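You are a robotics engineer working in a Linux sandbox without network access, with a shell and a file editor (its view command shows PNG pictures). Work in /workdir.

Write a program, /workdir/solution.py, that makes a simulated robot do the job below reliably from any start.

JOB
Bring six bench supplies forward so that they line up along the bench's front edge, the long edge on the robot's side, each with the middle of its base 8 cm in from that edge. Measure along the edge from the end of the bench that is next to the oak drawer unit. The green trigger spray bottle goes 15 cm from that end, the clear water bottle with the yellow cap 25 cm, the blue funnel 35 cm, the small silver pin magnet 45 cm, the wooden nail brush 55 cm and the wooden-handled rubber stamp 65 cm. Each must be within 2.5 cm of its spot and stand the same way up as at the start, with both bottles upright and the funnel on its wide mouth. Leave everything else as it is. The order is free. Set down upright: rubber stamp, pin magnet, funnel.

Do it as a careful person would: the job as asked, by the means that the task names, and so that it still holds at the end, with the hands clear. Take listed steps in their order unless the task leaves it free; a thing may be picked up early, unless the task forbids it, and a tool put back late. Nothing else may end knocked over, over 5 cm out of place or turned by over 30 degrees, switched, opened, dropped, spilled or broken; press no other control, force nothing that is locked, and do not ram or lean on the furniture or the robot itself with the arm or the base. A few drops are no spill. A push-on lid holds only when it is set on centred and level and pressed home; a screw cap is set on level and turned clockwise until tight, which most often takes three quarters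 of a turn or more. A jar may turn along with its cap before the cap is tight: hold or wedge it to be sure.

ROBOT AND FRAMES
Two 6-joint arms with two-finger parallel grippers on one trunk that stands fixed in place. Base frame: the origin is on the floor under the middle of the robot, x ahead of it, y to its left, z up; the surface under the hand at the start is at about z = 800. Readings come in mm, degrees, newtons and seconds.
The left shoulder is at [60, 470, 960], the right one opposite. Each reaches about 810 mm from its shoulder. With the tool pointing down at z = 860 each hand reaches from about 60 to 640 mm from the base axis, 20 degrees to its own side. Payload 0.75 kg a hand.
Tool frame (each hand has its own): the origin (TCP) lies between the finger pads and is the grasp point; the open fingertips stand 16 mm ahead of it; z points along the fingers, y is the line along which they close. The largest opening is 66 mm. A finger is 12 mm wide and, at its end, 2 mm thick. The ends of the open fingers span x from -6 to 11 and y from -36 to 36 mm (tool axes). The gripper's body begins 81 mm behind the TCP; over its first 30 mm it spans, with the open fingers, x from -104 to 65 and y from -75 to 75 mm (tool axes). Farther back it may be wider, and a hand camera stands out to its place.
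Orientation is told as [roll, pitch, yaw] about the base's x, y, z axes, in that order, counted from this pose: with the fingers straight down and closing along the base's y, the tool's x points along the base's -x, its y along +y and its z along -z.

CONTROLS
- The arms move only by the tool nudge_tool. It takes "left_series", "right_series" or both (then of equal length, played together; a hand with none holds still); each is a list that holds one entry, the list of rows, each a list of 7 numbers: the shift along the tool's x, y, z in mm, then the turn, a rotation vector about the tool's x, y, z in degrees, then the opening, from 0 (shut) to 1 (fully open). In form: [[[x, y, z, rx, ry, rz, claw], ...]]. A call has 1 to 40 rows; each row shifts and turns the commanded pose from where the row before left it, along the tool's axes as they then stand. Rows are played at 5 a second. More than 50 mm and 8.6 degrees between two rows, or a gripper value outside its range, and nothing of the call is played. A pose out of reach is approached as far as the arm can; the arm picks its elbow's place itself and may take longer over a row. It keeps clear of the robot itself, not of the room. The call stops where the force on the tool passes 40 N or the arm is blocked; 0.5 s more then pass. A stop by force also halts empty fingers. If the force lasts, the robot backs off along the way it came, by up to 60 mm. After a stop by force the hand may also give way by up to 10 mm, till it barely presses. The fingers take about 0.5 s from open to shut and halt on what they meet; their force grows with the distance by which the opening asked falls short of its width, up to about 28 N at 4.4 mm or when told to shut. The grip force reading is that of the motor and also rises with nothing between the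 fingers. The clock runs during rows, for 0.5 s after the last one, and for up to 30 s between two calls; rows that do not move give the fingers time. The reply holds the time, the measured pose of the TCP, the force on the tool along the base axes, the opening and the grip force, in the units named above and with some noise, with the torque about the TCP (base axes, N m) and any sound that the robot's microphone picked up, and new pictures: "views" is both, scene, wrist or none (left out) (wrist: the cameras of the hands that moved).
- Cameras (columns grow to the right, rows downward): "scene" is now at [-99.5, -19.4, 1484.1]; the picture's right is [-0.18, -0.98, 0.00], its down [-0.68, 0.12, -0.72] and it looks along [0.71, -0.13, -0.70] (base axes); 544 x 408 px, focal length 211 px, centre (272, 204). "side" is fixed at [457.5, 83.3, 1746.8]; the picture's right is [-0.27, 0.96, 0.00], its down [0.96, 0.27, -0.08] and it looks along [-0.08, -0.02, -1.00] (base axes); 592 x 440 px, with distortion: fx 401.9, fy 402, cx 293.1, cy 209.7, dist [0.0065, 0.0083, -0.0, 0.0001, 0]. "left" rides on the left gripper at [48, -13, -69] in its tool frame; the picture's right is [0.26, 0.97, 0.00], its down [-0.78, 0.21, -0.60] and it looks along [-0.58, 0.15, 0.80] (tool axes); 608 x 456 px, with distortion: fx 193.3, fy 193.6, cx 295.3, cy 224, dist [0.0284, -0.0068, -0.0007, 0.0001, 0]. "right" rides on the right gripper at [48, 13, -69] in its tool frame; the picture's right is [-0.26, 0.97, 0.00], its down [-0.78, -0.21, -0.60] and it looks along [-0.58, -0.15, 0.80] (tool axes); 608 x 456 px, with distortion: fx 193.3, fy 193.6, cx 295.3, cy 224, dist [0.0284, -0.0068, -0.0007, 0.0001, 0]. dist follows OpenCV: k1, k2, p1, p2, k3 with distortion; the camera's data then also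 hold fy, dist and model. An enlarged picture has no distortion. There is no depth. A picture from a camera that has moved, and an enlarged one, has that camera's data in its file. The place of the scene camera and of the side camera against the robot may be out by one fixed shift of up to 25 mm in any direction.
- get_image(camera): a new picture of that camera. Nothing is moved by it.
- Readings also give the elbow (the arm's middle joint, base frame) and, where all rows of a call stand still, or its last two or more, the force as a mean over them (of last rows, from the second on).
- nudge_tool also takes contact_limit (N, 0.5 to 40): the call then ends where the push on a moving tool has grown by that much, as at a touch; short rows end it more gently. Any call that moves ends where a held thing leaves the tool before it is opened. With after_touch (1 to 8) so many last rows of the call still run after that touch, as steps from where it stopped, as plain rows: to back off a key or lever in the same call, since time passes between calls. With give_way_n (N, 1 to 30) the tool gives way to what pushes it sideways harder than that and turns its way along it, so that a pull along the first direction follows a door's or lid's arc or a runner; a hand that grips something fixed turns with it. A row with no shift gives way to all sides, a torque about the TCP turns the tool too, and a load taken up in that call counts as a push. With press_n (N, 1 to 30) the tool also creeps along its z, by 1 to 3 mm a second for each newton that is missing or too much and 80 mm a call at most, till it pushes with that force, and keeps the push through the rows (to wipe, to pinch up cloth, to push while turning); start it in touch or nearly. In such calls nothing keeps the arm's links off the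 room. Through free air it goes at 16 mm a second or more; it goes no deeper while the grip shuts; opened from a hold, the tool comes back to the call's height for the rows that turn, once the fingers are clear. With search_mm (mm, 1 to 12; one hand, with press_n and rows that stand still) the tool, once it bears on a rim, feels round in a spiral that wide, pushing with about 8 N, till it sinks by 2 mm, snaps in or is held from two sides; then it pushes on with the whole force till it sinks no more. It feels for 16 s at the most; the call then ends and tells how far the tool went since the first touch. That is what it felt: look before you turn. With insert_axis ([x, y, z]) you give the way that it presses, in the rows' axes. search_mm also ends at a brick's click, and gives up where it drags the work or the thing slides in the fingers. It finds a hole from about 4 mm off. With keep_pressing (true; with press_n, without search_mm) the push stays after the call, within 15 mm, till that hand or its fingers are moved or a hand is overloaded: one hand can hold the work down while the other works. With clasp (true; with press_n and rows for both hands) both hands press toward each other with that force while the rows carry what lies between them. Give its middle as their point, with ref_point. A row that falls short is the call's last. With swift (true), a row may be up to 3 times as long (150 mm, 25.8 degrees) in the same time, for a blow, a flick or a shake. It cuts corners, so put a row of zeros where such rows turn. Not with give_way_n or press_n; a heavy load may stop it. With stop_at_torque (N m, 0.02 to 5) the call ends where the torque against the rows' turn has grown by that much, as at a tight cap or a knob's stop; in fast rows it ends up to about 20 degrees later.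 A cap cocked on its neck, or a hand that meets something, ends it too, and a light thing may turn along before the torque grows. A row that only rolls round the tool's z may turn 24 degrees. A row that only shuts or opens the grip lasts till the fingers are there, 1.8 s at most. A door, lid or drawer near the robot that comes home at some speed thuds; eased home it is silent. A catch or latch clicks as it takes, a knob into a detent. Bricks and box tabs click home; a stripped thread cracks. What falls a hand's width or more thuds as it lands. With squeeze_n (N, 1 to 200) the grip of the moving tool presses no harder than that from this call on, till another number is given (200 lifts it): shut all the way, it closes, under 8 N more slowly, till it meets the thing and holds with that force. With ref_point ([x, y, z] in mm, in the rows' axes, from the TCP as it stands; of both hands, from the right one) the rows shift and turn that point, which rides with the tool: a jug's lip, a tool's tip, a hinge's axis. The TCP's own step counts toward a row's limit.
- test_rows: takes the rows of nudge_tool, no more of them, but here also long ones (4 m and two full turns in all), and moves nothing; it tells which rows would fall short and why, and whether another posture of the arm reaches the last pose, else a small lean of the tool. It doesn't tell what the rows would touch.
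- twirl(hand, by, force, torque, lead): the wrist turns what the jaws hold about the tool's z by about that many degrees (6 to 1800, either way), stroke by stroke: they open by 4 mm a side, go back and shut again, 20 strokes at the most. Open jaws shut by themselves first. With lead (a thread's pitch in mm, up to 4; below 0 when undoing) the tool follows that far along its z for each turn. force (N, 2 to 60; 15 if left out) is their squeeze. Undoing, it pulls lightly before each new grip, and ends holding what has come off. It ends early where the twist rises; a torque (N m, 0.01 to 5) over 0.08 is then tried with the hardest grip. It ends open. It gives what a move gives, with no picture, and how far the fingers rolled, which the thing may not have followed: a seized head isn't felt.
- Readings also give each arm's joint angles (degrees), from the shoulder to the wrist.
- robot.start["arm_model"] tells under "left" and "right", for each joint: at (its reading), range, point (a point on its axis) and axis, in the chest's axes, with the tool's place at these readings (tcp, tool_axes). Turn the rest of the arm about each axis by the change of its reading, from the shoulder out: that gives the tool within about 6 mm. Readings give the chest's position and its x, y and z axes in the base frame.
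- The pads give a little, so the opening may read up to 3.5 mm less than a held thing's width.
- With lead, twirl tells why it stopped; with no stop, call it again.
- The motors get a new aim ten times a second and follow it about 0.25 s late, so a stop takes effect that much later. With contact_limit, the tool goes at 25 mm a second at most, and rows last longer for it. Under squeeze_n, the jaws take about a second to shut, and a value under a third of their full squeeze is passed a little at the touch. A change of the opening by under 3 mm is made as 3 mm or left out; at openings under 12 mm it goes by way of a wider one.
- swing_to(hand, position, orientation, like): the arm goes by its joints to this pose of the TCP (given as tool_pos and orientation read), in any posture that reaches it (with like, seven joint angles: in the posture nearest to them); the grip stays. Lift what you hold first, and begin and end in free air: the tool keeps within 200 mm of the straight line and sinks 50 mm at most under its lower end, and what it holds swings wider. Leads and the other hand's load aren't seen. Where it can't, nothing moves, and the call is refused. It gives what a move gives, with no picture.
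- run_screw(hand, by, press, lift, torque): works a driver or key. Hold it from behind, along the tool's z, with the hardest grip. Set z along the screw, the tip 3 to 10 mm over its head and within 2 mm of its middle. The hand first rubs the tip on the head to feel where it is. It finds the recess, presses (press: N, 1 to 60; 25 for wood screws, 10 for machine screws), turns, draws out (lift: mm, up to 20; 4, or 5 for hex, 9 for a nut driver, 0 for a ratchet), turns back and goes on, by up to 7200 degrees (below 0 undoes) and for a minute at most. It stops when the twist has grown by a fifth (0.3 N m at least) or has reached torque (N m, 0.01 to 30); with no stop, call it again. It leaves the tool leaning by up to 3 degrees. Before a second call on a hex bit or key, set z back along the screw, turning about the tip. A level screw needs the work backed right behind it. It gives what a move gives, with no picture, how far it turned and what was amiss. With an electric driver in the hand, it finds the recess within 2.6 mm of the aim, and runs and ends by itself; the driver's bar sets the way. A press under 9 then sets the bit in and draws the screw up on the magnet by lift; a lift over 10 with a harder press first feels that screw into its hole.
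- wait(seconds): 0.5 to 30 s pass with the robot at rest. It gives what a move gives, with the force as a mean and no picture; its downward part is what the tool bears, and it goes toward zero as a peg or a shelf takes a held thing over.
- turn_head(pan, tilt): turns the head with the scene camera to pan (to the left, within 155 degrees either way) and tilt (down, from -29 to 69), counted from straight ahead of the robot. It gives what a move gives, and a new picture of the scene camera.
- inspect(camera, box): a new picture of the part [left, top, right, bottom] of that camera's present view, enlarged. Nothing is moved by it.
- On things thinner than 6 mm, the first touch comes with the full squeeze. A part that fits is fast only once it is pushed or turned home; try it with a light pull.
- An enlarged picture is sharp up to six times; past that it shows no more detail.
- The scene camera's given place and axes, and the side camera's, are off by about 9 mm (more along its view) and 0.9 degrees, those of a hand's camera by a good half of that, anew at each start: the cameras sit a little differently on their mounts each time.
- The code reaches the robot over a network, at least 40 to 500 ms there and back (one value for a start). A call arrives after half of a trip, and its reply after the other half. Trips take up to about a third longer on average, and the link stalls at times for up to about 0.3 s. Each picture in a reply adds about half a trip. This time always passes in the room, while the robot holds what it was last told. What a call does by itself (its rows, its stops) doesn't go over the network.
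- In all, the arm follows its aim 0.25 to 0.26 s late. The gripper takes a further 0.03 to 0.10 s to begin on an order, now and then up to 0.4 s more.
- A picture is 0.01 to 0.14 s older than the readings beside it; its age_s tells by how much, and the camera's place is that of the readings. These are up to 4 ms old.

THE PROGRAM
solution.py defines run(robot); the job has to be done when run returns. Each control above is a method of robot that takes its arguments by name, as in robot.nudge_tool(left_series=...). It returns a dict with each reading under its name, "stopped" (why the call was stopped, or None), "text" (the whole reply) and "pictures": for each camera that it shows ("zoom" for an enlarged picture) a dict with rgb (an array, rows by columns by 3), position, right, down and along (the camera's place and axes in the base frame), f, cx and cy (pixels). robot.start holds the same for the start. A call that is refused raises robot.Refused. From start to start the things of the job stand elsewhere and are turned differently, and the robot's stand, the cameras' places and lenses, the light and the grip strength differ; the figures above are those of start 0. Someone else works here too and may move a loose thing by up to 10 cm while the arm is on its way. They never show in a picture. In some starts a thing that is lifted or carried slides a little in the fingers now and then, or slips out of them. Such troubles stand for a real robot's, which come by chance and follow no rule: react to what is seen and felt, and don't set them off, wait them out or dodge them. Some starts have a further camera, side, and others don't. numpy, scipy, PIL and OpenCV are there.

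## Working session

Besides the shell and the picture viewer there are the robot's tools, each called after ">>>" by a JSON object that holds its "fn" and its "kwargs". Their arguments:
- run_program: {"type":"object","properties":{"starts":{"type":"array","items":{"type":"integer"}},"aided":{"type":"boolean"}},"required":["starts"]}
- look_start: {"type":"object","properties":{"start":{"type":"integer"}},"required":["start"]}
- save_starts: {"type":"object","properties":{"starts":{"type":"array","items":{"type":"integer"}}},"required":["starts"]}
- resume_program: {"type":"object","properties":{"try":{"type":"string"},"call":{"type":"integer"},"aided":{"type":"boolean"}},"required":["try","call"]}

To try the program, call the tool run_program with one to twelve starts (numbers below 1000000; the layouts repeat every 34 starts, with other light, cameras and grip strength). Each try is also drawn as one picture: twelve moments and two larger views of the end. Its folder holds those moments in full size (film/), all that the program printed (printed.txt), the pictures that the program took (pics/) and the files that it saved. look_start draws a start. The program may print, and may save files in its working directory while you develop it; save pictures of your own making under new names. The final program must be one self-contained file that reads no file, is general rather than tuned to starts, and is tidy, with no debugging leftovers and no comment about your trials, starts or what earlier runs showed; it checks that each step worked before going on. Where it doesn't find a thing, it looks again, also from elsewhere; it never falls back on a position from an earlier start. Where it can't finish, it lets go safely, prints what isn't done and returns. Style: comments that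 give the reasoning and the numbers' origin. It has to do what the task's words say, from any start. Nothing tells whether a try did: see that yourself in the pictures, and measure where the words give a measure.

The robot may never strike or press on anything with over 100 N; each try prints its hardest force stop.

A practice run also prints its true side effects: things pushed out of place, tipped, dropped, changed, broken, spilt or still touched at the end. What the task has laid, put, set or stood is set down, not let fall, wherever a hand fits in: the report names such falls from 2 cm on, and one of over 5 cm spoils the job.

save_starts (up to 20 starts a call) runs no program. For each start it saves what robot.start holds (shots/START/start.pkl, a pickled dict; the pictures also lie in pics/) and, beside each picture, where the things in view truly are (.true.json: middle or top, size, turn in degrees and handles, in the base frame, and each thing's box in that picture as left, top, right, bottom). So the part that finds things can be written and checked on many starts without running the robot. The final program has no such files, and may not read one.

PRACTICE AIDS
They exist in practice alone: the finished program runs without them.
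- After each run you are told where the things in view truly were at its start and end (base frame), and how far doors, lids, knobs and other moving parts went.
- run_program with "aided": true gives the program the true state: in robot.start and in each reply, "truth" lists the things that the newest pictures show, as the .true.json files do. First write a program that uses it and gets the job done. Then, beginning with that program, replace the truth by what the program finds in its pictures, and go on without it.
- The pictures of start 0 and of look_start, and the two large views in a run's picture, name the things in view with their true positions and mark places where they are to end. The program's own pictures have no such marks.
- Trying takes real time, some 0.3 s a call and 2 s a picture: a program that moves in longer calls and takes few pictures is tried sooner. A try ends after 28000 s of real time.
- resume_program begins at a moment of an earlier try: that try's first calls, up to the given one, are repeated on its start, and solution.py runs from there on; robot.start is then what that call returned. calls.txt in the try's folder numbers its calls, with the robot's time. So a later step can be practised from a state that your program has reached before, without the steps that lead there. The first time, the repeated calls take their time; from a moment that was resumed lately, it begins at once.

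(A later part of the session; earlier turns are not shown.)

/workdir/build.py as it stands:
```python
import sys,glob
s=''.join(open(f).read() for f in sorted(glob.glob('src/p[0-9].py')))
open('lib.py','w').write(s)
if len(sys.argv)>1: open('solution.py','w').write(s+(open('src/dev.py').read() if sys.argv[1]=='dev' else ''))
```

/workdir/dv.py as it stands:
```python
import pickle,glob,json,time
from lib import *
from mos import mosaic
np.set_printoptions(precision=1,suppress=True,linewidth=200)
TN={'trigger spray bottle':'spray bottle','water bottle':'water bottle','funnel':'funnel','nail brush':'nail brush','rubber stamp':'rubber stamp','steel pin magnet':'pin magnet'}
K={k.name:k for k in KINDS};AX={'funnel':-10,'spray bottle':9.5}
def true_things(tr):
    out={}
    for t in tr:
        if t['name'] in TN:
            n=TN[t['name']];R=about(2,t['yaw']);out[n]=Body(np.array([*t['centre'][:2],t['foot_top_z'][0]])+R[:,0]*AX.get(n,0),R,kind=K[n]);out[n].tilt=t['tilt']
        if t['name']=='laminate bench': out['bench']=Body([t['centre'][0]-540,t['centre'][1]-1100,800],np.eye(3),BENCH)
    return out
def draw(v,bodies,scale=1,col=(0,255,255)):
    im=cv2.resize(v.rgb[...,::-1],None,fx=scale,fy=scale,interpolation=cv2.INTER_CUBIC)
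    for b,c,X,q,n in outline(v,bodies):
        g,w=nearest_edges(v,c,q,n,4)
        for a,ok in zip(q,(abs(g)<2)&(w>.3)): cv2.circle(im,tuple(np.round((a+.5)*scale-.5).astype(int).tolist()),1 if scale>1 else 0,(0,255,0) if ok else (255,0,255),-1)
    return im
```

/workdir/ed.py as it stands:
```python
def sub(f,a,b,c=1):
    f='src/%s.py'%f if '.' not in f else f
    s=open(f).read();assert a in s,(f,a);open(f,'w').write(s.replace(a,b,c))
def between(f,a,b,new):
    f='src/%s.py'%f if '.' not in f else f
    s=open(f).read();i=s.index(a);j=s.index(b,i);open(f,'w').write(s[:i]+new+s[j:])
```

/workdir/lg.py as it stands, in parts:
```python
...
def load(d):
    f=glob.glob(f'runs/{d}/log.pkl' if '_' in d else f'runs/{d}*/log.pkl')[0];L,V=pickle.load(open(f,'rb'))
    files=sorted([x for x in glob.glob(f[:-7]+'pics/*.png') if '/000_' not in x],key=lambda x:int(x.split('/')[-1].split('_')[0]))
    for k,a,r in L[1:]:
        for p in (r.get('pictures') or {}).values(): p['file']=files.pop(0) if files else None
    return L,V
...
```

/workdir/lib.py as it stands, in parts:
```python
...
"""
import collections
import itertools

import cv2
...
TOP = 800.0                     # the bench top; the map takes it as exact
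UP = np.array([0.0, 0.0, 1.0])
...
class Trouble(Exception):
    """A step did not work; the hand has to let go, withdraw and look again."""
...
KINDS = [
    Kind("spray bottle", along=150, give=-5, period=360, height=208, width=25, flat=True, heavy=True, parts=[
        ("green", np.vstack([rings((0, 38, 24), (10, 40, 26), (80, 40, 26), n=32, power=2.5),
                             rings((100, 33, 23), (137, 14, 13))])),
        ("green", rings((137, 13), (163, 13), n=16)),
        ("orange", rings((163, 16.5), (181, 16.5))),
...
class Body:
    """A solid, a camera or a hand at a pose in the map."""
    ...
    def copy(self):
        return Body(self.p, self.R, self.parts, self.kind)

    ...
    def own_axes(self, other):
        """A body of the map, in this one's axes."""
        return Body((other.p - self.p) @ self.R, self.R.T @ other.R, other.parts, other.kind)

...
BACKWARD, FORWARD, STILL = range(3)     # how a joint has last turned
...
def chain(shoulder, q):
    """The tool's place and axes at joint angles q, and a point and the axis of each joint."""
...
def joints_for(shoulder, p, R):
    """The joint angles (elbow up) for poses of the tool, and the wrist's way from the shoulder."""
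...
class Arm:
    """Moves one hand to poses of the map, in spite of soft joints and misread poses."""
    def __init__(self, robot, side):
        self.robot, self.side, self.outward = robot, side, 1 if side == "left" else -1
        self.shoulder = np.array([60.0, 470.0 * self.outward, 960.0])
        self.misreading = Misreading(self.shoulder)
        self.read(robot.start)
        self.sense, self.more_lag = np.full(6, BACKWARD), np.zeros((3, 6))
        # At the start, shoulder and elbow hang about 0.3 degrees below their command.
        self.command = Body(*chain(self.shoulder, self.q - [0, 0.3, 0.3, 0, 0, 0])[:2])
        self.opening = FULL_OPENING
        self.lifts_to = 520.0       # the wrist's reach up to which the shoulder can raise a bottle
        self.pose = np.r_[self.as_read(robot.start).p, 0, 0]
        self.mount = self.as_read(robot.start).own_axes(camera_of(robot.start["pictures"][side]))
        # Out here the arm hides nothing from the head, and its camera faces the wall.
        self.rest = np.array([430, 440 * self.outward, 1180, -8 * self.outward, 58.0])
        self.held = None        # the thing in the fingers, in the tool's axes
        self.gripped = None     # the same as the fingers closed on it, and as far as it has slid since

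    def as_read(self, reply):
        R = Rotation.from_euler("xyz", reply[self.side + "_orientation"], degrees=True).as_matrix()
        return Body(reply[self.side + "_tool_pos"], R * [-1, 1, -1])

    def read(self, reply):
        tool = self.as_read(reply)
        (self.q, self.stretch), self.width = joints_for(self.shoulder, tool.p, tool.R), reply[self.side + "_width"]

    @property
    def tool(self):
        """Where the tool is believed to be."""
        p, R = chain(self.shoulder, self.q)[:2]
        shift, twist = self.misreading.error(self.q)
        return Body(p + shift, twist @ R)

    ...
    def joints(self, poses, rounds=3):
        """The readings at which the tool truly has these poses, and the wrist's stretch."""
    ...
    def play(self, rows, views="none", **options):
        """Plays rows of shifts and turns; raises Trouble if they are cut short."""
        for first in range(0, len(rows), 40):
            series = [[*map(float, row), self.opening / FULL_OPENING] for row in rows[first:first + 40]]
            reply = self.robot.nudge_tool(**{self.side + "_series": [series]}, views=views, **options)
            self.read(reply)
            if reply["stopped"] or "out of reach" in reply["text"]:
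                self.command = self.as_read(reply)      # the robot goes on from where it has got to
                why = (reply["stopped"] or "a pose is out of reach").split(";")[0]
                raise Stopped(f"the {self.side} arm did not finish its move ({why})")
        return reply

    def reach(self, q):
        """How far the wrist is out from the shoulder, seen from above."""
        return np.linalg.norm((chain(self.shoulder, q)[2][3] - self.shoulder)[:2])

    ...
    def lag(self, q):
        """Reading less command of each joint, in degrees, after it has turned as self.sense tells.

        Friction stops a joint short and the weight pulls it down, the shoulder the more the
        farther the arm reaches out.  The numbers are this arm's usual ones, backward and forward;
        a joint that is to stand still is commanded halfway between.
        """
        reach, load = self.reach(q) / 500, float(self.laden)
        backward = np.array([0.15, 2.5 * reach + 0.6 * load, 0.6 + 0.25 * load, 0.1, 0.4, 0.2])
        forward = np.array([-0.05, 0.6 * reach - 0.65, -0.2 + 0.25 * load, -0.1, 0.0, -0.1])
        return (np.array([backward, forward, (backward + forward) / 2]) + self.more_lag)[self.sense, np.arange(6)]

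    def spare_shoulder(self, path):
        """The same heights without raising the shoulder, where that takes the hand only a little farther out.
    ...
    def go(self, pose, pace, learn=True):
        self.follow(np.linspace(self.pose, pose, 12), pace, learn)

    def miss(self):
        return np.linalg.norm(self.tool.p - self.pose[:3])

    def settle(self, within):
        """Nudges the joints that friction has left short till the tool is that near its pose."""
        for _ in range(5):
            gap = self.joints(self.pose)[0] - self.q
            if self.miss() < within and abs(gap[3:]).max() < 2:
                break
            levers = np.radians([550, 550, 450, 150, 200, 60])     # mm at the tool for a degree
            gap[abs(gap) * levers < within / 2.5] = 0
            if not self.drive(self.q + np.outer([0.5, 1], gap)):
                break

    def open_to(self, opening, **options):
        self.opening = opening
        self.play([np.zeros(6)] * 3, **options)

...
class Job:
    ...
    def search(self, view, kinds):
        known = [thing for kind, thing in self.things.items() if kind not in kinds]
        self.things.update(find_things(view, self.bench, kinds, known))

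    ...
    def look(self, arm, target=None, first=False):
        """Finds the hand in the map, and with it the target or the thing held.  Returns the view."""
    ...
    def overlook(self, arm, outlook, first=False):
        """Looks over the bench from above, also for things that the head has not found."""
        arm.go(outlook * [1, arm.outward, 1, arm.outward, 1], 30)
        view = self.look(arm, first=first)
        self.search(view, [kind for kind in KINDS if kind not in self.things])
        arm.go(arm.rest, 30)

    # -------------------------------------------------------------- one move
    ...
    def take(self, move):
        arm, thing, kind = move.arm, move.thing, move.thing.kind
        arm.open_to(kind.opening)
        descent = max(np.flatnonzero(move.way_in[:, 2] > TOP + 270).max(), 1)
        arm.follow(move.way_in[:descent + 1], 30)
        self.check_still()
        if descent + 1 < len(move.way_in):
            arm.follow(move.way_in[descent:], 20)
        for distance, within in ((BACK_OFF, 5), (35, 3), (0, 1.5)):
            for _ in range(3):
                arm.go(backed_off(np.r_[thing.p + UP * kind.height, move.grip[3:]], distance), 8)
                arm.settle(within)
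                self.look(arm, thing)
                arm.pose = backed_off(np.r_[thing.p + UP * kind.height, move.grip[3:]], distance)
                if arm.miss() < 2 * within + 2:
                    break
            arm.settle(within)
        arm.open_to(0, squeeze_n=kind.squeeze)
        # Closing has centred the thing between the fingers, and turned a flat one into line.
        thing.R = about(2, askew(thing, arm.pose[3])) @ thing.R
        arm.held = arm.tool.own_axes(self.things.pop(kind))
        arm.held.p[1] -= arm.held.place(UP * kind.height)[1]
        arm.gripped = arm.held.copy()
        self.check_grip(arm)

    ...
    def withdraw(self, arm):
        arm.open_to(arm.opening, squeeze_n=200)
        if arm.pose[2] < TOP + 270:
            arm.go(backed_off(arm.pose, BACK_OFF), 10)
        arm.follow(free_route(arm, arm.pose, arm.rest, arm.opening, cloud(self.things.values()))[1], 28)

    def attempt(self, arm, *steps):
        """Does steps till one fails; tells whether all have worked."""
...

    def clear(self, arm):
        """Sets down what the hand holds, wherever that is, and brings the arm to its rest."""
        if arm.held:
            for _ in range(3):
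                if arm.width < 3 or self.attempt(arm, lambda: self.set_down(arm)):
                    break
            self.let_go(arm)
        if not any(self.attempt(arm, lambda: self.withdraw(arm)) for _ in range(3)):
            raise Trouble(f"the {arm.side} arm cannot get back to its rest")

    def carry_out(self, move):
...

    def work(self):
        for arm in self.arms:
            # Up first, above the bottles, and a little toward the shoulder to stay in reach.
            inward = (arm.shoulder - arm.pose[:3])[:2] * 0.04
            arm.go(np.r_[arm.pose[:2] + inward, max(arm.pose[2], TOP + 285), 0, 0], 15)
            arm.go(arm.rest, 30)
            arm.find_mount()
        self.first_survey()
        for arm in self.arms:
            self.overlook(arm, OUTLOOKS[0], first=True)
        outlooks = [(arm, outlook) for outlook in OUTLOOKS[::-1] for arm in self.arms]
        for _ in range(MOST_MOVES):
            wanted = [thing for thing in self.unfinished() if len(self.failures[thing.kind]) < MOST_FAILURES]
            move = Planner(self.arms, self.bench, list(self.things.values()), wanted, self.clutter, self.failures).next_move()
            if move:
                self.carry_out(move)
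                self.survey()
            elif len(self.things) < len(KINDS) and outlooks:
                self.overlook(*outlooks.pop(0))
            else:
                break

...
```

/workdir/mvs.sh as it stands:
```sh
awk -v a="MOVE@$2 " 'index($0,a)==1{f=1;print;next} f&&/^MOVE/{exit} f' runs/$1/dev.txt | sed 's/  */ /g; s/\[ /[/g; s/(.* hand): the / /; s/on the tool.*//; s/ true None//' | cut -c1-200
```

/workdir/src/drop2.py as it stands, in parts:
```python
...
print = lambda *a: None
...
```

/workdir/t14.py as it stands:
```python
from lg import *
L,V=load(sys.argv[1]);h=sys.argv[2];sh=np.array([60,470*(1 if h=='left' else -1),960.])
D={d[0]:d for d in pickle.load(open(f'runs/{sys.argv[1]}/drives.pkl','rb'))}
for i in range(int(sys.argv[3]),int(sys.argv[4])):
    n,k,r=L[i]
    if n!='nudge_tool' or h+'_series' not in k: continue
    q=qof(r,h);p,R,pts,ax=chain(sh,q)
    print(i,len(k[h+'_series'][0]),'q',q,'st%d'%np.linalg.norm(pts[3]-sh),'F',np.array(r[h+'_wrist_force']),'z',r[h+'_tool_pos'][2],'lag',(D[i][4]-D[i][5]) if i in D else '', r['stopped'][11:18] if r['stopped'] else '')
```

```bash
cd /workdir && cat > ch8.py <<'E'
from ed import *
between('p0','''        # The less far a thing can fall''','''

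# The spots are the task's''','''        # A thing may slip.  A light one then has to fall as little as the arm's sag of up to 8 mm
        # allows; a bottle has to get clear of the fingers, or they would drag it over by its top.
        self.clearance = 35.0 if heavy else 14.0
''')
E
python3 ch8.py; sed -n '/self.squeeze = /,/^KINDS/p' src/p0.py; bash mvs.sh 019_start2046 164; python3 t14.py 019_start2046 left 183 221
```

```text
        self.squeeze = 28 if heavy else 20      # a full bottle needs the whole grip force
        # A thing may slip.  A light one then has to fall as little as the arm's sag of up to 8 mm
        # allows; a bottle has to get clear of the fingers, or they would drag it over by its top.
        self.clearance = 35.0 if heavy else 14.0


# The spots are the task's, except that the funnel (115 mm across) and the water bottle (64 mm)
# would stand only 10 mm apart there: they and their neighbours give way by up to 6 of the 25 mm
# allowed.  The spray bottle is held by its head, well behind the trigger, and the magnet so high
# that the fingertips stay above its wider base.
KINDS = [
MOVE@164 t252 water bottle left [614.4 32.6 1007. -60. 70. ] -> [389.3 -72.2 1037. -110. 70. ] cost 7.8
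 look@171 l d [0.6 -0.1 2.1] [0.1 0.4 0.3] agree 0.8 0.5 - 0.3 - - - target d[0.4 -0.3] cr0.51 
 look@173 l d [-0.2 0.3 1. ] [0.1 -0.1 0.1] agree 0.9 0.6 - - - - - target d[0.2 -0.2] cr0.58 
 settle 1.5: 1.6 -> 1.5 in 4
 look@179 l d [-0.8 0.2 -0.2] [-0.2 -0.1 0. ] agree 0.6 0.6 - - - - - target d[0.9 -0.3] cr0.59 
 settle 1.5: 2.8 -> 1.0 in 1
 gripped w 27.6 miss [0.5 0.3 -0.3]
 settle 4.0: 4.8 -> 4.8 in 5
 look@188 l d [0. 0. 0.1] [0.1 -0. 0.1] agree 0.1 - - - - - held d[-0.7 0. -0.4] lean0.6 z31.1 w27.6
!! call 192 stopped in row 3  force 
 settle 3.0: 24.3 -> 30.3 in 1
 look@193 l d [1.5 0.6 1.9] [-0.1 -0.1 -0.3] agree 0.8 - 0.4 - - - held d[0.8 -0. 0.4] lean2.8 z2.7 w27.6
 settle 3.0: 15.7 -> 11.1 in 5
 look@200 l d [0.1 0.3 0.6] [-0.1 -0.1 0.1] agree 0.7 - 0.3 - - - held d[0.1 -0. 0. ] lean0.9 z30.4 w27.6
 settle 3.0: 10.8 -> 12.0 in 5
 look@207 l d [0.1 0.3 0.5] [-0.1 0. -0. ] agree 0.7 - 0.3 - - - held d[0.5 -0. 0.2] lean0.3 z32.0 w27.6
 settle 2.0: 11.5 -> 10.5 in 5
 settle 2.0: 7.8 -> 7.0 in 5
 down@220 z 0.6 calls 7
survey@229 spray [81 146] water [81 242] funne [83 357] rubbe [83 651] nail [244 317] pin m [82 452] clutter 403
183 3 q [-29.4  42.5  54.  -61.4  32.1  68.4] st564 F [-4.5  3.1 -6.2] z 1037.3 lag [ 0.1  1.5  1.7 -0.2  0.   1.3] 
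184 3 q [-29.4  42.5  54.  -61.6  32.4  70.3] st564 F [11.7 -7.3 -1.8] z 1036.9 lag [ 0.1  1.5  1.  -0.4 -0.2  0.9] 
185 3 q [-29.4  42.5  54.3 -61.4  32.3  68.7] st563 F [11.5 -5.9 -2. ] z 1035.1 lag [ 0.1  1.5  1.1 -0.7  0.   1.5] 
186 3 q [-29.4  42.5  54.3 -60.7  32.8  69.3] st563 F [-14.6   6.8  -9.2] z 1033.3 lag [ 0.1  1.5  1.7  0.2 -0.   0.4] 
187 3 q [-29.4  42.5  54.1 -61.7  32.4  70.4] st564 F [ 0.6  0.9 -3.8] z 1036.8 lag [ 0.1  1.6  1.7 -0.8  0.3  1.3] 
188 1 q [-29.4  42.5  54.1 -61.7  32.4  70.4] st564 F [ 0.3  1.5 -4.3] z 1037.0 lag  
191 32 q [-41.8  44.5  53.4 -68.   67.1  87.3] st565 F [ 5.3 -2.4 -3.2] z 1011.4 lag [ 0.1  1.   1.5  0.7 -0.   0.6] 
192 3 q [-41.7  43.5  56.8 -68.4  66.6  89.7] st558 F [-20.2  16.2  -6.2] z 1002.6 lag  row 3 (
193 1 q [-41.7  43.5  56.7 -68.3  66.6  89.6] st559 F [-20.2  17.3  -5.3] z 1003.4 lag  
194 5 q [-41.9  43.4  51.5 -69.   67.   86.5] st569 F [ -9.1   8.3 -10.4] z 1039.2 lag [ 0.1  1.6 -0.   0.4  0.  -0.3] 
195 3 q [-41.9  43.4  51.2 -68.6  66.9  86.8] st569 F [10.4 -9.7 -3.9] z 1040.4 lag [ 0.1  1.5 -0.5  0.2  0.1 -0.3] 
196 3 q [-41.9  43.4  52.4 -68.7  66.9  87.2] st567 F [ 5.2 -3.8 -4.5] z 1033.0 lag [ 0.1  1.6 -0.9  0.5 -0.  -0.5] 
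197 3 q [-41.9  43.3  52.4 -68.8  66.9  87.1] st567 F [ 12.8 -12.5  -2.8] z 1033.4 lag [ 0.1  1.6 -1.1  0.6 -0.  -0.6] 
198 3 q [-42.   43.3  52.8 -68.9  66.9  87.4] st566 F [ 19.9 -15.2  -1.5] z 1031.4 lag [ 0.1  1.6 -0.8  0.5 -0.  -0.5] 
199 3 q [-42.   43.3  52.8 -68.8  67.   86.7] st566 F [-2.7  1.  -8. ] z 1031.1 lag [ 0.1  1.6 -0.9  0.2  0.1 -0.7] 
200 1 q [-42.   43.3  52.8 -68.8  67.   86.7] st566 F [-1.8  0.7 -8. ] z 1031.3 lag  
201 7 q [-42.   43.3  52.8 -68.7  67.   86.7] st566 F [ 12.2 -10.2  -3.6] z 1031.6 lag [ 0.1  1.7 -1.   0.6  0.2 -1.1] 
202 3 q [-42.   43.2  53.1 -68.9  66.9  87.6] st566 F [ 2.  -1.9 -7. ] z 1030.2 lag [ 0.1  1.6 -0.5  0.5  0.3 -0.7] 
203 3 q [-42.   43.2  51.7 -68.9  66.9  87.1] st568 F [-12.3   9.7 -10.8] z 1039.7 lag [ 0.1  1.6 -0.6  0.5  0.2 -0.6] 
204 3 q [-42.   43.2  51.8 -68.9  66.9  87.2] st568 F [ 15.6 -12.2  -1.5] z 1039.0 lag [ 0.1  1.6 -1.6  0.4  0.3 -0.7] 
205 3 q [-42.   43.2  53.4 -68.9  66.9  87.7] st565 F [ 12.7 -10.2  -3.7] z 1029.1 lag [ 0.1  1.7 -1.1  0.4  0.4 -0.4] 
206 3 q [-42.   43.2  52.7 -68.8  66.7  87.1] st566 F [ -7.8   7.9 -10.4] z 1033.1 lag [ 0.1  1.7 -0.4  0.6  0.2 -0.6] 
207 1 q [-42.   43.1  52.7 -68.8  66.7  87.1] st566 F [ -6.2   6.6 -10.8] z 1033.6 lag  
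208 7 q [-42.   43.1  52.7 -68.9  66.8  87.1] st566 F [ 12.8 -13.4  -2.7] z 1034.3 lag [-0.1  1.5 -1.   0.5 -0.  -0.5] 
209 3 q [-42.   43.1  52.8 -69.   66.8  87.4] st566 F [ 16.8 -14.9  -1.5] z 1033.6 lag [-0.1  1.5 -1.1  0.4 -0.1 -0.5] 
210 3 q [-42.   43.1  53.1 -69.1  66.9  87.3] st566 F [ 2.4 -3.5 -6.4] z 1032.2 lag [-0.1  1.7 -1.1  0.3 -0.1 -0.6] 
211 3 q [-42.   43.1  53.1 -68.5  66.9  87.3] st566 F [ 5.4 -4.7 -6.1] z 1031.0 lag [-0.1  1.5 -0.8  0.4 -0.  -0.7] 
212 3 q [-42.   43.1  53.2 -68.9  66.6  87.8] st565 F [ 17.7 -17.1  -1. ] z 1031.6 lag [-0.1  1.6 -0.8  0.3  0.2 -0.3] 
213 3 q [-42.   43.   53.2 -68.9  66.7  87.7] st565 F [-1.7  0.9 -7.2] z 1031.8 lag [-0.1  1.5 -0.7  0.4 -0.2  0.1] 
214 8 q [-42.   43.1  56.9 -70.5  65.6  91.7] st558 F [ 17.  -14.2  -1.6] z 1012.2 lag [-0.1  1.6 -1.2  0.6  0.4 -0.5] 
215 3 q [-42.   43.   56.7 -70.3  65.8  90.7] st559 F [-2.2  0.9 -7. ] z 1013.6 lag [-0.   1.5 -0.6  0.4  0.  -0.4] 
216 3 q [-42.   43.   56.7 -70.3  65.6  90.8] st559 F [ 15.9 -13.2  -2.8] z 1013.9 lag [-0.   1.5 -1.   0.6  0.2 -0.8] 
217 3 q [-42.   43.   57.  -70.4  65.6  91.4] st558 F [ 18.4 -16.4  -3. ] z 1012.1 lag [-0.   1.6 -0.9  0.7  0.  -0.7] 
218 3 q [-42.   43.   57.  -70.4  65.7  91.4] st558 F [ 2.2 -3.  -6.3] z 1012.1 lag [-0.   1.5 -0.9  0.7  0.1 -0.2] 
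219 3 q [-42.   43.   57.  -70.4  65.7  91.3] st558 F [ 6.2 -5.1 -5. ] z 1012.4 lag [-0.   1.5 -0.7  0.7  0.3 -0.2] 
220 8 q [-41.9  42.9  59.4 -72.1  64.7  94.2] st553 F [ 20.9 -16.5  -1.5] z 1002.3 lag [-0.   1.5 -1.2  0.1  0.2 -0.7] 
```

```bash
cd /workdir && cat > t31.py <<'E'
from lg import *
np.set_printoptions(precision=2,suppress=True,linewidth=200)
def data(d):
    L,V=pickle.load(open(f'runs/{d}/log.pkl','rb'));D=pickle.load(open(f'runs/{d}/drives.pkl','rb'));out={'left':[],'right':[]};ns={'left':0,'right':0}
    stops=[(i,'left' if 'left_series' in k else 'right') for i,(n,k,r) in enumerate(L) if r.get('stopped')]
    for i,h,q0,path,q,cq,sense,held,learn in D:
        r=L[i][2];sh=np.array([60,470*(1 if h=='left' else -1),960.]);p,R,pts,ax=chain(sh,q)
        tau=(np.cross(ax,p-pts)@r[h+'_wrist_force'])/1000+ax@r[h+'_wrist_torque']
        out[h].append(np.r_[i,sum(1 for s in stops if s[0]<i and s[1]==h),q-cq,tau,np.linalg.norm((pts[3]-sh)[:2]),q])
    return {h:np.array(v) for h,v in out.items()}
if __name__=='__main__':
  for d in sys.argv[1:]:
    for h,a in data(d).items():
        b=a[a[:,1]==0];K=[];s=[];c=[]
        for j in range(6):
            k=np.polyfit(b[:,8+j],b[:,2+j],1);K.append(k[0]);c.append(k[1]);s.append(np.std(b[:,2+j]-np.polyval(k,b[:,8+j])))
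        print(d[-4:],h[0],len(b),'deg/Nm',np.array(K),'c',np.array(c),'res',np.array(s))
        for n in range(1,int(a[:,1].max())+1):
            b=a[a[:,1]==n]
            if len(b)>3: print('   after',n,len(b),np.median(b[:,2:8]-b[:,8:14]*K-c,0),np.std(b[:,2:8]-b[:,8:14]*K-c,0))
E
python3 t31.py 019_start2046 019_start2053 019_start2055 019_start2045
```

```text
2046 l 64 deg/Nm [-0.01  0.26  0.13 -0.1   0.01  1.31] c [ 0.12  0.43  0.66 -0.35  0.05  0.59] res [0.21 0.71 0.41 0.52 0.32 0.55]
   after 1 49 [-0.17  0.02 -1.43  0.46  0.08 -0.93] [0.41 0.78 0.39 1.09 0.32 0.72]
2046 r 24 deg/Nm [-0.03  0.3   0.1   0.43 -0.03  1.21] c [-0.26  0.19  0.26  0.54  0.34 -0.41] res [0.24 0.72 0.23 0.45 0.29 0.46]
2053 l 60 deg/Nm [ 0.04  0.26  0.09 -0.01 -0.01 -1.1 ] c [ 0.17  0.83  0.04 -0.24  0.28  0.26] res [0.24 0.93 0.3  0.38 0.27 0.39]
2053 r 24 deg/Nm [ 0.    0.3   0.09  0.27 -0.03 -0.1 ] c [-0.2   0.32  0.41  0.27  0.18 -0.2 ] res [0.19 0.87 0.3  0.36 0.34 0.35]
   after 1 10 [ 0.05 -0.95 -0.18 -0.11 -0.01 -0.18] [0.28 0.96 0.46 0.68 0.38 0.58]
   after 4 31 [ 0.02 -0.35 -0.6   1.52 -0.08 -1.43] [0.46 0.48 0.65 1.04 0.6  0.67]
2055 l 84 deg/Nm [ 0.02  0.31  0.1   0.17 -0.01 -1.17] c [ 0.08  0.6   0.15 -0.3   0.05  0.14] res [0.22 0.76 0.36 0.49 0.3  0.43]
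2055 r 15 deg/Nm [ 0.11  0.27  0.09  0.7  -0.07  7.73] c [-0.31  0.52  0.32  0.5   0.27 -0.45] res [0.36 0.72 0.25 0.48 0.27 0.35]
2045 l 80 deg/Nm [-0.02  0.2   0.13  0.18 -0.04  1.52] c [ 0.16  0.27  0.59 -0.21 -0.04  0.18] res [0.27 0.83 0.29 0.54 0.35 0.54]
2045 r 42 deg/Nm [-0.02  0.35  0.12  0.31 -0.03  1.44] c [-0.21  0.29  0.42  0.3   0.23 -0.13] res [0.26 0.7  0.29 0.56 0.34 0.49]
   after 1 17 [ 0.33 -0.07 -0.59 -0.69  0.33  0.75] [0.35 0.89 0.28 0.67 0.32 0.62]
```

```bash
cd /workdir && python3 build.py && cp lib.py solution.py && cat >> solution.py <<'E'

def run(robot):
    np.set_printoptions(precision=1,suppress=True,linewidth=200)
    arm=Arm(robot,'left')
    arm.go(np.r_[arm.pose[:2],1120,0,0],15);arm.go(arm.rest,30)
    def rel(p):
        c=Body(arm.command.p+p,arm.command.R);s=arm.command.own_axes(c);arm.command=c;return arm.play([np.r_[s.p/4,0,0,0]]*4+[np.zeros(6)]*2)
    def swing(c):
        e=Rotation.from_matrix(c.R*[-1,1,-1]).as_euler('xyz',degrees=True);t=robot.wait(seconds=0.5)
        r=robot.swing_to(hand='left',position=c.p.tolist(),orientation=e.tolist(),like=list(t['left_joint angles']));arm.read(r);arm.command=c.copy()
        print('swing dt %.1f'%(r['time']-t['time']),np.array(r['left_tool_pos'])-c.p,arm.q-joints_for(arm.shoulder,c.p,c.R)[0],r['left_width'],r['stopped'],r['text'].split('\n')[-1][:100])
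    for pose in (arm.rest,np.array([640,420,1100,-8,58.])):
        arm.go(pose,30);A=arm.command.copy()
        for dz in (15,-15,2):
            rel(UP*dz);swing(A);rel(UP*40);r=rel(-UP*40);print('  ',dz,np.array(r['left_tool_pos'])-A.p)
E
```

```text
(no output)
```

>>> {"fn": "run_program", "kwargs": {"starts": [2046], "aided": true}}

```text
start 2046: the program ran to its end; ended at 54 s after 34 calls; force stops 0; side effects: none; picture: runs/024_start2046/film.png
truly, at the start (base frame, mm): nail brush middle [564.0, 19.0, 817.0], turned -90.0 degrees; laminate bench middle [860.0, 800.0, 400.0], turned -90.0 degrees; rubber stamp middle [618.0, 328.0, 839.0], turned -90.0 degrees; steel pin magnet middle [553.0, 296.0, 813.0], turned 108.0 degrees; trigger spray bottle middle [518.0, -123.0, 912.0], turned -90.0 degrees; water bottle middle [627.0, 48.0, 906.0], turned 180.0 degrees; funnel middle [700.0, 170.0, 862.0], turned -90.0 degrees; spray bottle trigger middle [518.0, -92.0, 980.0], turned to -0.0 degrees (shut 0.0, open 20.0); lid middle [627.0, 48.0, 1010.0], turned 180.0 degrees
truly, at the end (base frame, mm): nail brush middle [564.0, 19.0, 817.0], turned -90.0 degrees; laminate bench middle [860.0, 800.0, 400.0], turned -90.0 degrees; rubber stamp middle [618.0, 328.0, 839.0], turned -90.0 degrees; steel pin magnet middle [553.0, 296.0, 813.0], turned 108.0 degrees; trigger spray bottle middle [518.0, -123.0, 912.0], turned -90.0 degrees; water bottle middle [627.0, 48.0, 906.0], turned 180.0 degrees; funnel middle [700.0, 170.0, 862.0], turned -90.0 degrees; spray bottle trigger middle [518.0, -92.0, 980.0], turned to -0.0 degrees (shut 0.0, open 20.0); lid middle [627.0, 48.0, 1010.0], turned 180.0 degrees; pale amethyst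 middle [709.0, 559.0, 829.0], turned -90.0 degrees; big amethyst cluster middle [662.0, 577.0, 829.0], turned -90.0 degrees; long dark amethyst middle [705.0, 609.0, 824.0], turned -90.0 degrees; grey and purple jasper middle [769.0, 571.0, 822.0], turned -90.0 degrees; field-found quartz middle [846.0, 345.0, 818.0], turned -90.0 degrees; red banded jasper middle [823.0, 573.0, 823.0], turned -90.0 degrees; long pink dolomite middle [768.0, 643.0, 816.0], turned -90.0 degrees
truly, parts that move: spray bottle trigger turns from 0 (shut) to 20 (open) degrees: -0 at the start, -0 to -0 on the way, -0 at the end
swing dt 0.8 [-0.5  0.6 -0.1] [-0.1 -0.  -0.1  0.5  0.3 -0.7] 66.0 None head pan, tilt: [9.0, 52.8]
   15 [ 4.2  0.6 -9.4]
swing dt 0.8 [  3.    0.4 -14.1] [-0.1  1.   0.9  0.5 -0.2 -0.4] 66.0 None head pan, tilt: [9.0, 52.8]
   -15 [ 4.1 -0.1 -9.4]
swing dt 0.8 [ 3.7 -0.5 -9.4] [-0.2  1.2  0.   0.6  0.4 -0.6] 66.0 None head pan, tilt: [9.0, 52.8]
   2 [ 3.8 -0.1 -8.6]
swing dt 0.9 [ 0.5  0.7 -3.1] [-0.   0.4 -0.3  0.8  0.7 -0.8] 66.0 None head pan, tilt: [9.0, 52.8]
   15 [ 0.2  0.9 -4.9]
swing dt 0.8 [ -0.5   0.5 -13.9] [-0.   0.6  1.   0.4 -0.2 -0.4] 66.0 None head pan, tilt: [9.0, 52.8]
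   -15 [ 0.9  0.3 -7.6]
swing dt 0.8 [ 0.7  0.5 -8.8] [ 0.   0.7  0.1  0.5  0.3 -0.5] 66.0 None head pan, tilt: [9.0, 52.8]
   2 [ 1.3  0.2 -6.7]
```

```bash
cd /workdir && cat > t32.py <<'E'
from lg import *
np.set_printoptions(precision=2,suppress=True,linewidth=200)
X=[]
for f in sorted(sum([glob.glob(f'runs/{p}_*/drives.pkl') for p in sys.argv[1:]],[])):
    L,V=pickle.load(open(f.replace('drives','log'),'rb'))
    stops=[(i,'left' if 'left_series' in k else 'right') for i,(n,k,r) in enumerate(L) if r.get('stopped')]
    sw=[(i,k['hand']) for i,(n,k,r) in enumerate(L) if n=='swing_to']
    for i,h,q0,path,q,cq,sense,held,learn in pickle.load(open(f,'rb')):
        last=max([-1]+[s[0] for s in sw if s[0]<i and s[1]==h])
        if any(last<s[0]<i and s[1]==h for s in stops) or not learn or len(path)<4: continue
        sh=np.array([60,470*(1 if h=='left' else -1),960.]);p,R,pts,ax=chain(sh,q);w=pts[3]-sh
        for j in range(6):
            d=np.diff(np.r_[q0[j],path[:,j]]);sg=np.sign(d[-1]);k=len(d)
            while k and d[k-1]*sg>0: k-=1
            if abs(d[k:].sum())>0.8 and (q[j]-q0[j]!=0): X.append((j,sg,bool(held and 'bottle' in held),np.linalg.norm(w[:2])/500,np.linalg.norm((p-pts[2])[:2])/500,np.linalg.norm((p-sh)[:2])/500,q[j]-cq[j],h=='left',abs(d[k:].sum())))
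X=np.array(X,float)
for j in range(6):
  for load in (0,1):
    for sg in (-1,1):
        a=X[(X[:,0]==j)&(X[:,1]==sg)&(X[:,2]==load)]
        if len(a)<4: continue
        s='j%d load%d sg%d n%d mean %.2f sd %.2f'%(j,load,sg,len(a),a[:,6].mean(),a[:,6].std())
        if j in(1,2):
            c=3 if j==1 else 4
            k=np.polyfit(a[:,c],a[:,6],1);s+=' fit %s res %.2f'%(k,np.std(a[:,6]-np.polyval(k,a[:,c])))
            s+=' bins '+' '.join('%.1f:%.1f'%(b,np.median(a[abs(a[:,c]-b)<.05,6])) for b in np.arange(.5,1.2,.1) if (abs(a[:,c]-b)<.05).sum()>1)
        else: s+=' L %.2f R %.2f'%(a[a[:,7]==1,6].mean(),a[a[:,7]==0,6].mean())
        if j in (1,2) or load==0: print(s)
E
python3 t32.py 018 019 021 022 023 2>&1 | grep -v Warn
```

```text
  else: s+=' L %.2f R %.2f'%(a[a[:,7]==1,6].mean(),a[a[:,7]==0,6].mean())
  ret = ret.dtype.type(ret / rcount)
j0 load0 sg-1 n676 mean 0.01 sd 0.45 L 0.18 R -0.70
j0 load0 sg1 n531 mean -0.08 sd 0.37 L 0.09 R -0.32
j1 load0 sg-1 n658 mean 1.47 sd 0.64 fit [ 2.3  -0.06] res 0.25 bins 0.5:0.9 0.6:1.3 0.7:1.6 0.8:1.7 0.9:2.0 1.0:2.2 1.1:2.5
j1 load0 sg1 n837 mean -0.27 sd 0.27 fit [ 0.77 -0.96] res 0.25 bins 0.6:-0.5 0.7:-0.5 0.8:-0.3 0.9:-0.3 1.0:-0.2 1.1:-0.1
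j1 load1 sg-1 n62 mean 2.27 sd 0.88 fit [0.77 1.58] res 0.87 bins 0.5:1.6 0.6:1.7 0.7:2.1 0.8:2.2 1.0:3.3 1.1:1.7
j1 load1 sg1 n10 mean 0.38 sd 0.51 fit [ 2.36 -2.02] res 0.35 bins 1.0:0.4 1.1:0.6
j2 load0 sg-1 n857 mean 0.88 sd 0.38 fit [0.45 0.54] res 0.38 bins 0.5:0.7 0.6:0.8 0.7:0.9 0.8:0.9 0.9:0.9
j2 load0 sg1 n527 mean -0.03 sd 0.29 fit [ 0.19 -0.18] res 0.29 bins 0.5:-0.1 0.6:-0.1 0.7:0.1 0.8:0.1 0.9:-0.1
j2 load1 sg-1 n84 mean 1.20 sd 0.46 fit [1.37 0.07] res 0.45 bins 0.7:1.1 0.8:1.2 0.9:1.3 1.0:1.2
j2 load1 sg1 n26 mean 0.24 sd 0.33 fit [0.22 0.07] res 0.33 bins 0.6:0.2 0.7:0.2 0.8:0.1
j3 load0 sg-1 n491 mean 0.02 sd 0.68 L -0.12 R 0.80
j3 load0 sg1 n549 mean -0.02 sd 0.94 L -0.42 R 0.98
j4 load0 sg-1 n810 mean 0.34 sd 0.30 L 0.28 R 0.51
j4 load0 sg1 n618 mean -0.16 sd 0.30 L -0.17 R -0.12
j5 load0 sg-1 n581 mean 0.08 sd 0.82 L 0.42 R -0.67
j5 load0 sg1 n562 mean -0.08 sd 0.62 L 0.01 R -0.60
```

```bash
cd /workdir && cat > ch9.py <<'E'
from ed import *
sub('p2','''        # At the start, shoulder and elbow hang about 0.3 degrees below their command.
        self.command = Body(*chain(self.shoulder, self.q - [0, 0.3, 0.3, 0, 0, 0])[:2])
''','''        self.command = self.as_read(robot.start)        # a guess till anchor() is called
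''')
sub('p2','''        (self.q, self.stretch), self.width = joints_for(self.shoulder, tool.p, tool.R), reply[self.side + "_width"]
''','''        self.q, self.stretch = joints_for(self.shoulder, tool.p, tool.R)
        self.width, self.angles = reply[self.side + "_width"], reply[self.side + "_joint angles"]

    def anchor(self):
        """Commands the present pose outright; rows only change the command, and stops upset it."""
        self.sense[:], self.more_lag[:] = STILL, 0
        command = Body(*chain(self.shoulder, self.q - self.lag(self.q))[:2])
        angles = Rotation.from_matrix(command.R * [-1, 1, -1]).as_euler("xyz", degrees=True)
        with contextlib.suppress(self.robot.Refused):       # the old command then still holds
            self.read(self.robot.swing_to(hand=self.side, position=command.p.tolist(), orientation=angles.tolist(),
                                          like=[float(angle) for angle in self.angles]))
            self.command = command
''')
sub('p0','import collections\n','import collections\nimport contextlib\n')
sub('p2','''self.command = self.as_read(reply)      # the robot goes on from where it has got to''','''self.command = self.as_read(reply)      # the robot goes on from about there''')
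between('p2','''        backward = np.array([0.15''','''        return (np.array([backward''','''        backward = np.array([0.15, (2.3 + 0.8 * load) * reach, 0.9 + 0.3 * load, 0.1, 0.35, 0.15])
        forward = np.array([-0.1, (0.8 + 0.9 * load) * reach - 0.95, -0.15 + 0.3 * load, -0.1, -0.15, -0.15])
''')
between('p2','''    def miss(self):''','''            levers = ''','''    def goal(self):
        """The joint readings that come as near to the pose as the shoulder allows."""
        return self.spare_shoulder(self.joints(self.pose[None])[0])[0]

    def miss(self):
        return np.linalg.norm(chain(self.shoulder, self.goal())[0] - chain(self.shoulder, self.q)[0])

    def settle(self, within):
        """Nudges the joints that friction has left short till the tool is that near its pose."""
        for _ in range(5):
            gap = self.goal() - self.q
            if self.miss() < within and abs(gap[3:]).max() < 2:
                break
''')
sub('p4','''        arm.open_to(kind.opening)
''','''        arm.anchor()
        arm.open_to(kind.opening)
''')
sub('p4','''        arm.go(outlook * [1, arm.outward, 1, arm.outward, 1], 30)
        view = self.look(arm, first=first)
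        self.search(view, [kind for kind in KINDS if kind not in self.things])
        arm.go(arm.rest, 30)
''','''        def look_over():
            arm.anchor()
            arm.go(outlook * [1, arm.outward, 1, arm.outward, 1], 30)
            view = self.look(arm, first=first)
            self.search(view, [kind for kind in KINDS if kind not in self.things])
        self.attempt(arm, look_over)
        self.insist(arm, lambda: arm.go(arm.rest, 30))
''')
sub('p4','''        if not any(self.attempt(arm, lambda: self.withdraw(arm)) for _ in range(3)):
            raise Trouble(f"the {arm.side} arm cannot get back to its rest")
''','''        self.insist(arm, lambda: self.withdraw(arm))
''')
sub('p4','''    def clear(self, arm):''','''    def insist(self, arm, way_to_rest):
        if not any(self.attempt(arm, way_to_rest) for _ in range(3)):
            raise Trouble(f"the {arm.side} arm cannot get to its rest")

    def clear(self, arm):''')
sub('p4','''            # Up first, above the bottles, and a little toward the shoulder to stay in reach.
            inward = (arm.shoulder - arm.pose[:3])[:2] * 0.04
            arm.go(np.r_[arm.pose[:2] + inward, max(arm.pose[2], TOP + 285), 0, 0], 15)
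            arm.go(arm.rest, 30)
''','''            self.insist(arm, lambda: self.raise_arm(arm))
''')
sub('p4','''    def work(self):''','''    def raise_arm(self, arm):
        """Up first, above the bottles, and a little toward the shoulder to stay in reach."""
        inward = (arm.shoulder - arm.pose[:3])[:2] * 0.04
        arm.go(np.r_[arm.pose[:2] + inward, max(arm.pose[2], TOP + 285), arm.pose[3:]], 15)
        arm.go(arm.rest, 30)

    def work(self):''')
E
python3 ch9.py && python3 build.py dev && python3 -c "import solution" && for s in 0 1 2 3 4 5; do python3 - <<E
import pickle
s=pickle.load(open('/workdir/shots/$s/start.pkl','rb'));print(s['left_tool_pos'],s['left_orientation'],s['right_tool_pos'],s['right_orientation'])
E
done
```

```text
[304.4, 181.6, 1076.6] [0.5, 0.4, -0.1] [347.2, -68.5, 1017.0] [-0.6, 0.4, 0.1]
[262.4, 125.5, 1077.3] [0.6, 0.3, 0.0] [341.3, -92.1, 1016.8] [-0.7, 0.4, 0.1]
[327.9, 134.9, 1018.4] [0.4, 0.4, -0.1] [338.4, -103.7, 1017.9] [-0.6, 0.4, 0.1]
[299.7, 190.0, 1107.2] [0.4, 0.3, 0.0] [288.5, -32.6, 1061.7] [-0.7, 0.3, 0.1]
[357.8, 216.8, 1047.5] [0.3, 0.4, 0.0] [279.7, -75.8, 1080.6] [-0.6, 0.2, 0.0]
[291.6, 200.7, 1135.3] [0.4, 0.5, -0.1] [342.4, -89.2, 1018.0] [-0.6, 0.4, -0.1]
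```

```bash
cd /workdir && ls && wc -l src/*.py solution.py && cat build.py && cat ev.sh
```

```text
build.py
ch1.py
ch2.py
ch3.py
ch4.py
ch5.py
ch6.py
ch7.py
ch8.py
ch9.py
dv.py
e1.py
e2.py
ed.py
ev.sh
kin.py
lg.py
lib.py
mkexp.py
mos.py
mv.py
mvs.sh
o1.txt
o2.txt
par.json
pics
runs
shots
shp.py
sm.sh
solution.py
src
src_012
src_019
st.sh
start0
t1.py
t10.py
t11.py
t12.py
t13.py
t14.py
t15.py
t16.py
t17.py
t18.py
t19.py
t2.py
t20.py
t21.py
t22.py
t23.py
t24.py
t25.py
t26.py
t27.py
t28.py
t29.py
t3.py
t30.py
t31.py
t32.py
t4.py
t5.py
t6.py
t7.py
t8.py
t9.py
tbl.py
v
vis0.py
vis1.py
    76 src/dev.py
    28 src/drop.py
    26 src/drop2.py
   224 src/p0.py
   403 src/p1.py
   301 src/p2.py
   303 src/p3.py
   299 src/p4.py
  1606 solution.py
  3266 total
import sys,glob
s=''.join(open(f).read() for f in sorted(glob.glob('src/p[0-9].py')))
open('lib.py','w').write(s)
if len(sys.argv)>1: open('solution.py','w').write(s+(open('src/dev.py').read() if sys.argv[1]=='dev' else ''))
# events of runs: ev.sh 018
for d in runs/$1*; do echo "== ${d#runs/}"; grep -E 'MOVE|!!|TROUB|gripped|down@|END|Trace|Error' $d/dev.txt | grep -v 'TROUBLE in \(drive\|take\|set_down\|settle\)' | sed 's/  */ /g; s/\[ /[/g; s/ (.* hand): the / /; s/ on the tool.*//; s/;.*//; s/stopped in //; s/ miss.*//; s/\.0\b//g; s/\. / /g; s/\.\]/]/g' | awk '/^MOVE/{printf "%s%s", (line~/!!|TROUB|Error/?line "\n":""), ""; line=$0; next} /^END/{printf "%s%s\n", (line~/!!|TROUB|Error/?line "\n":""), $0; next} {line=line " |" $0}' | cut -c1-330; done
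```

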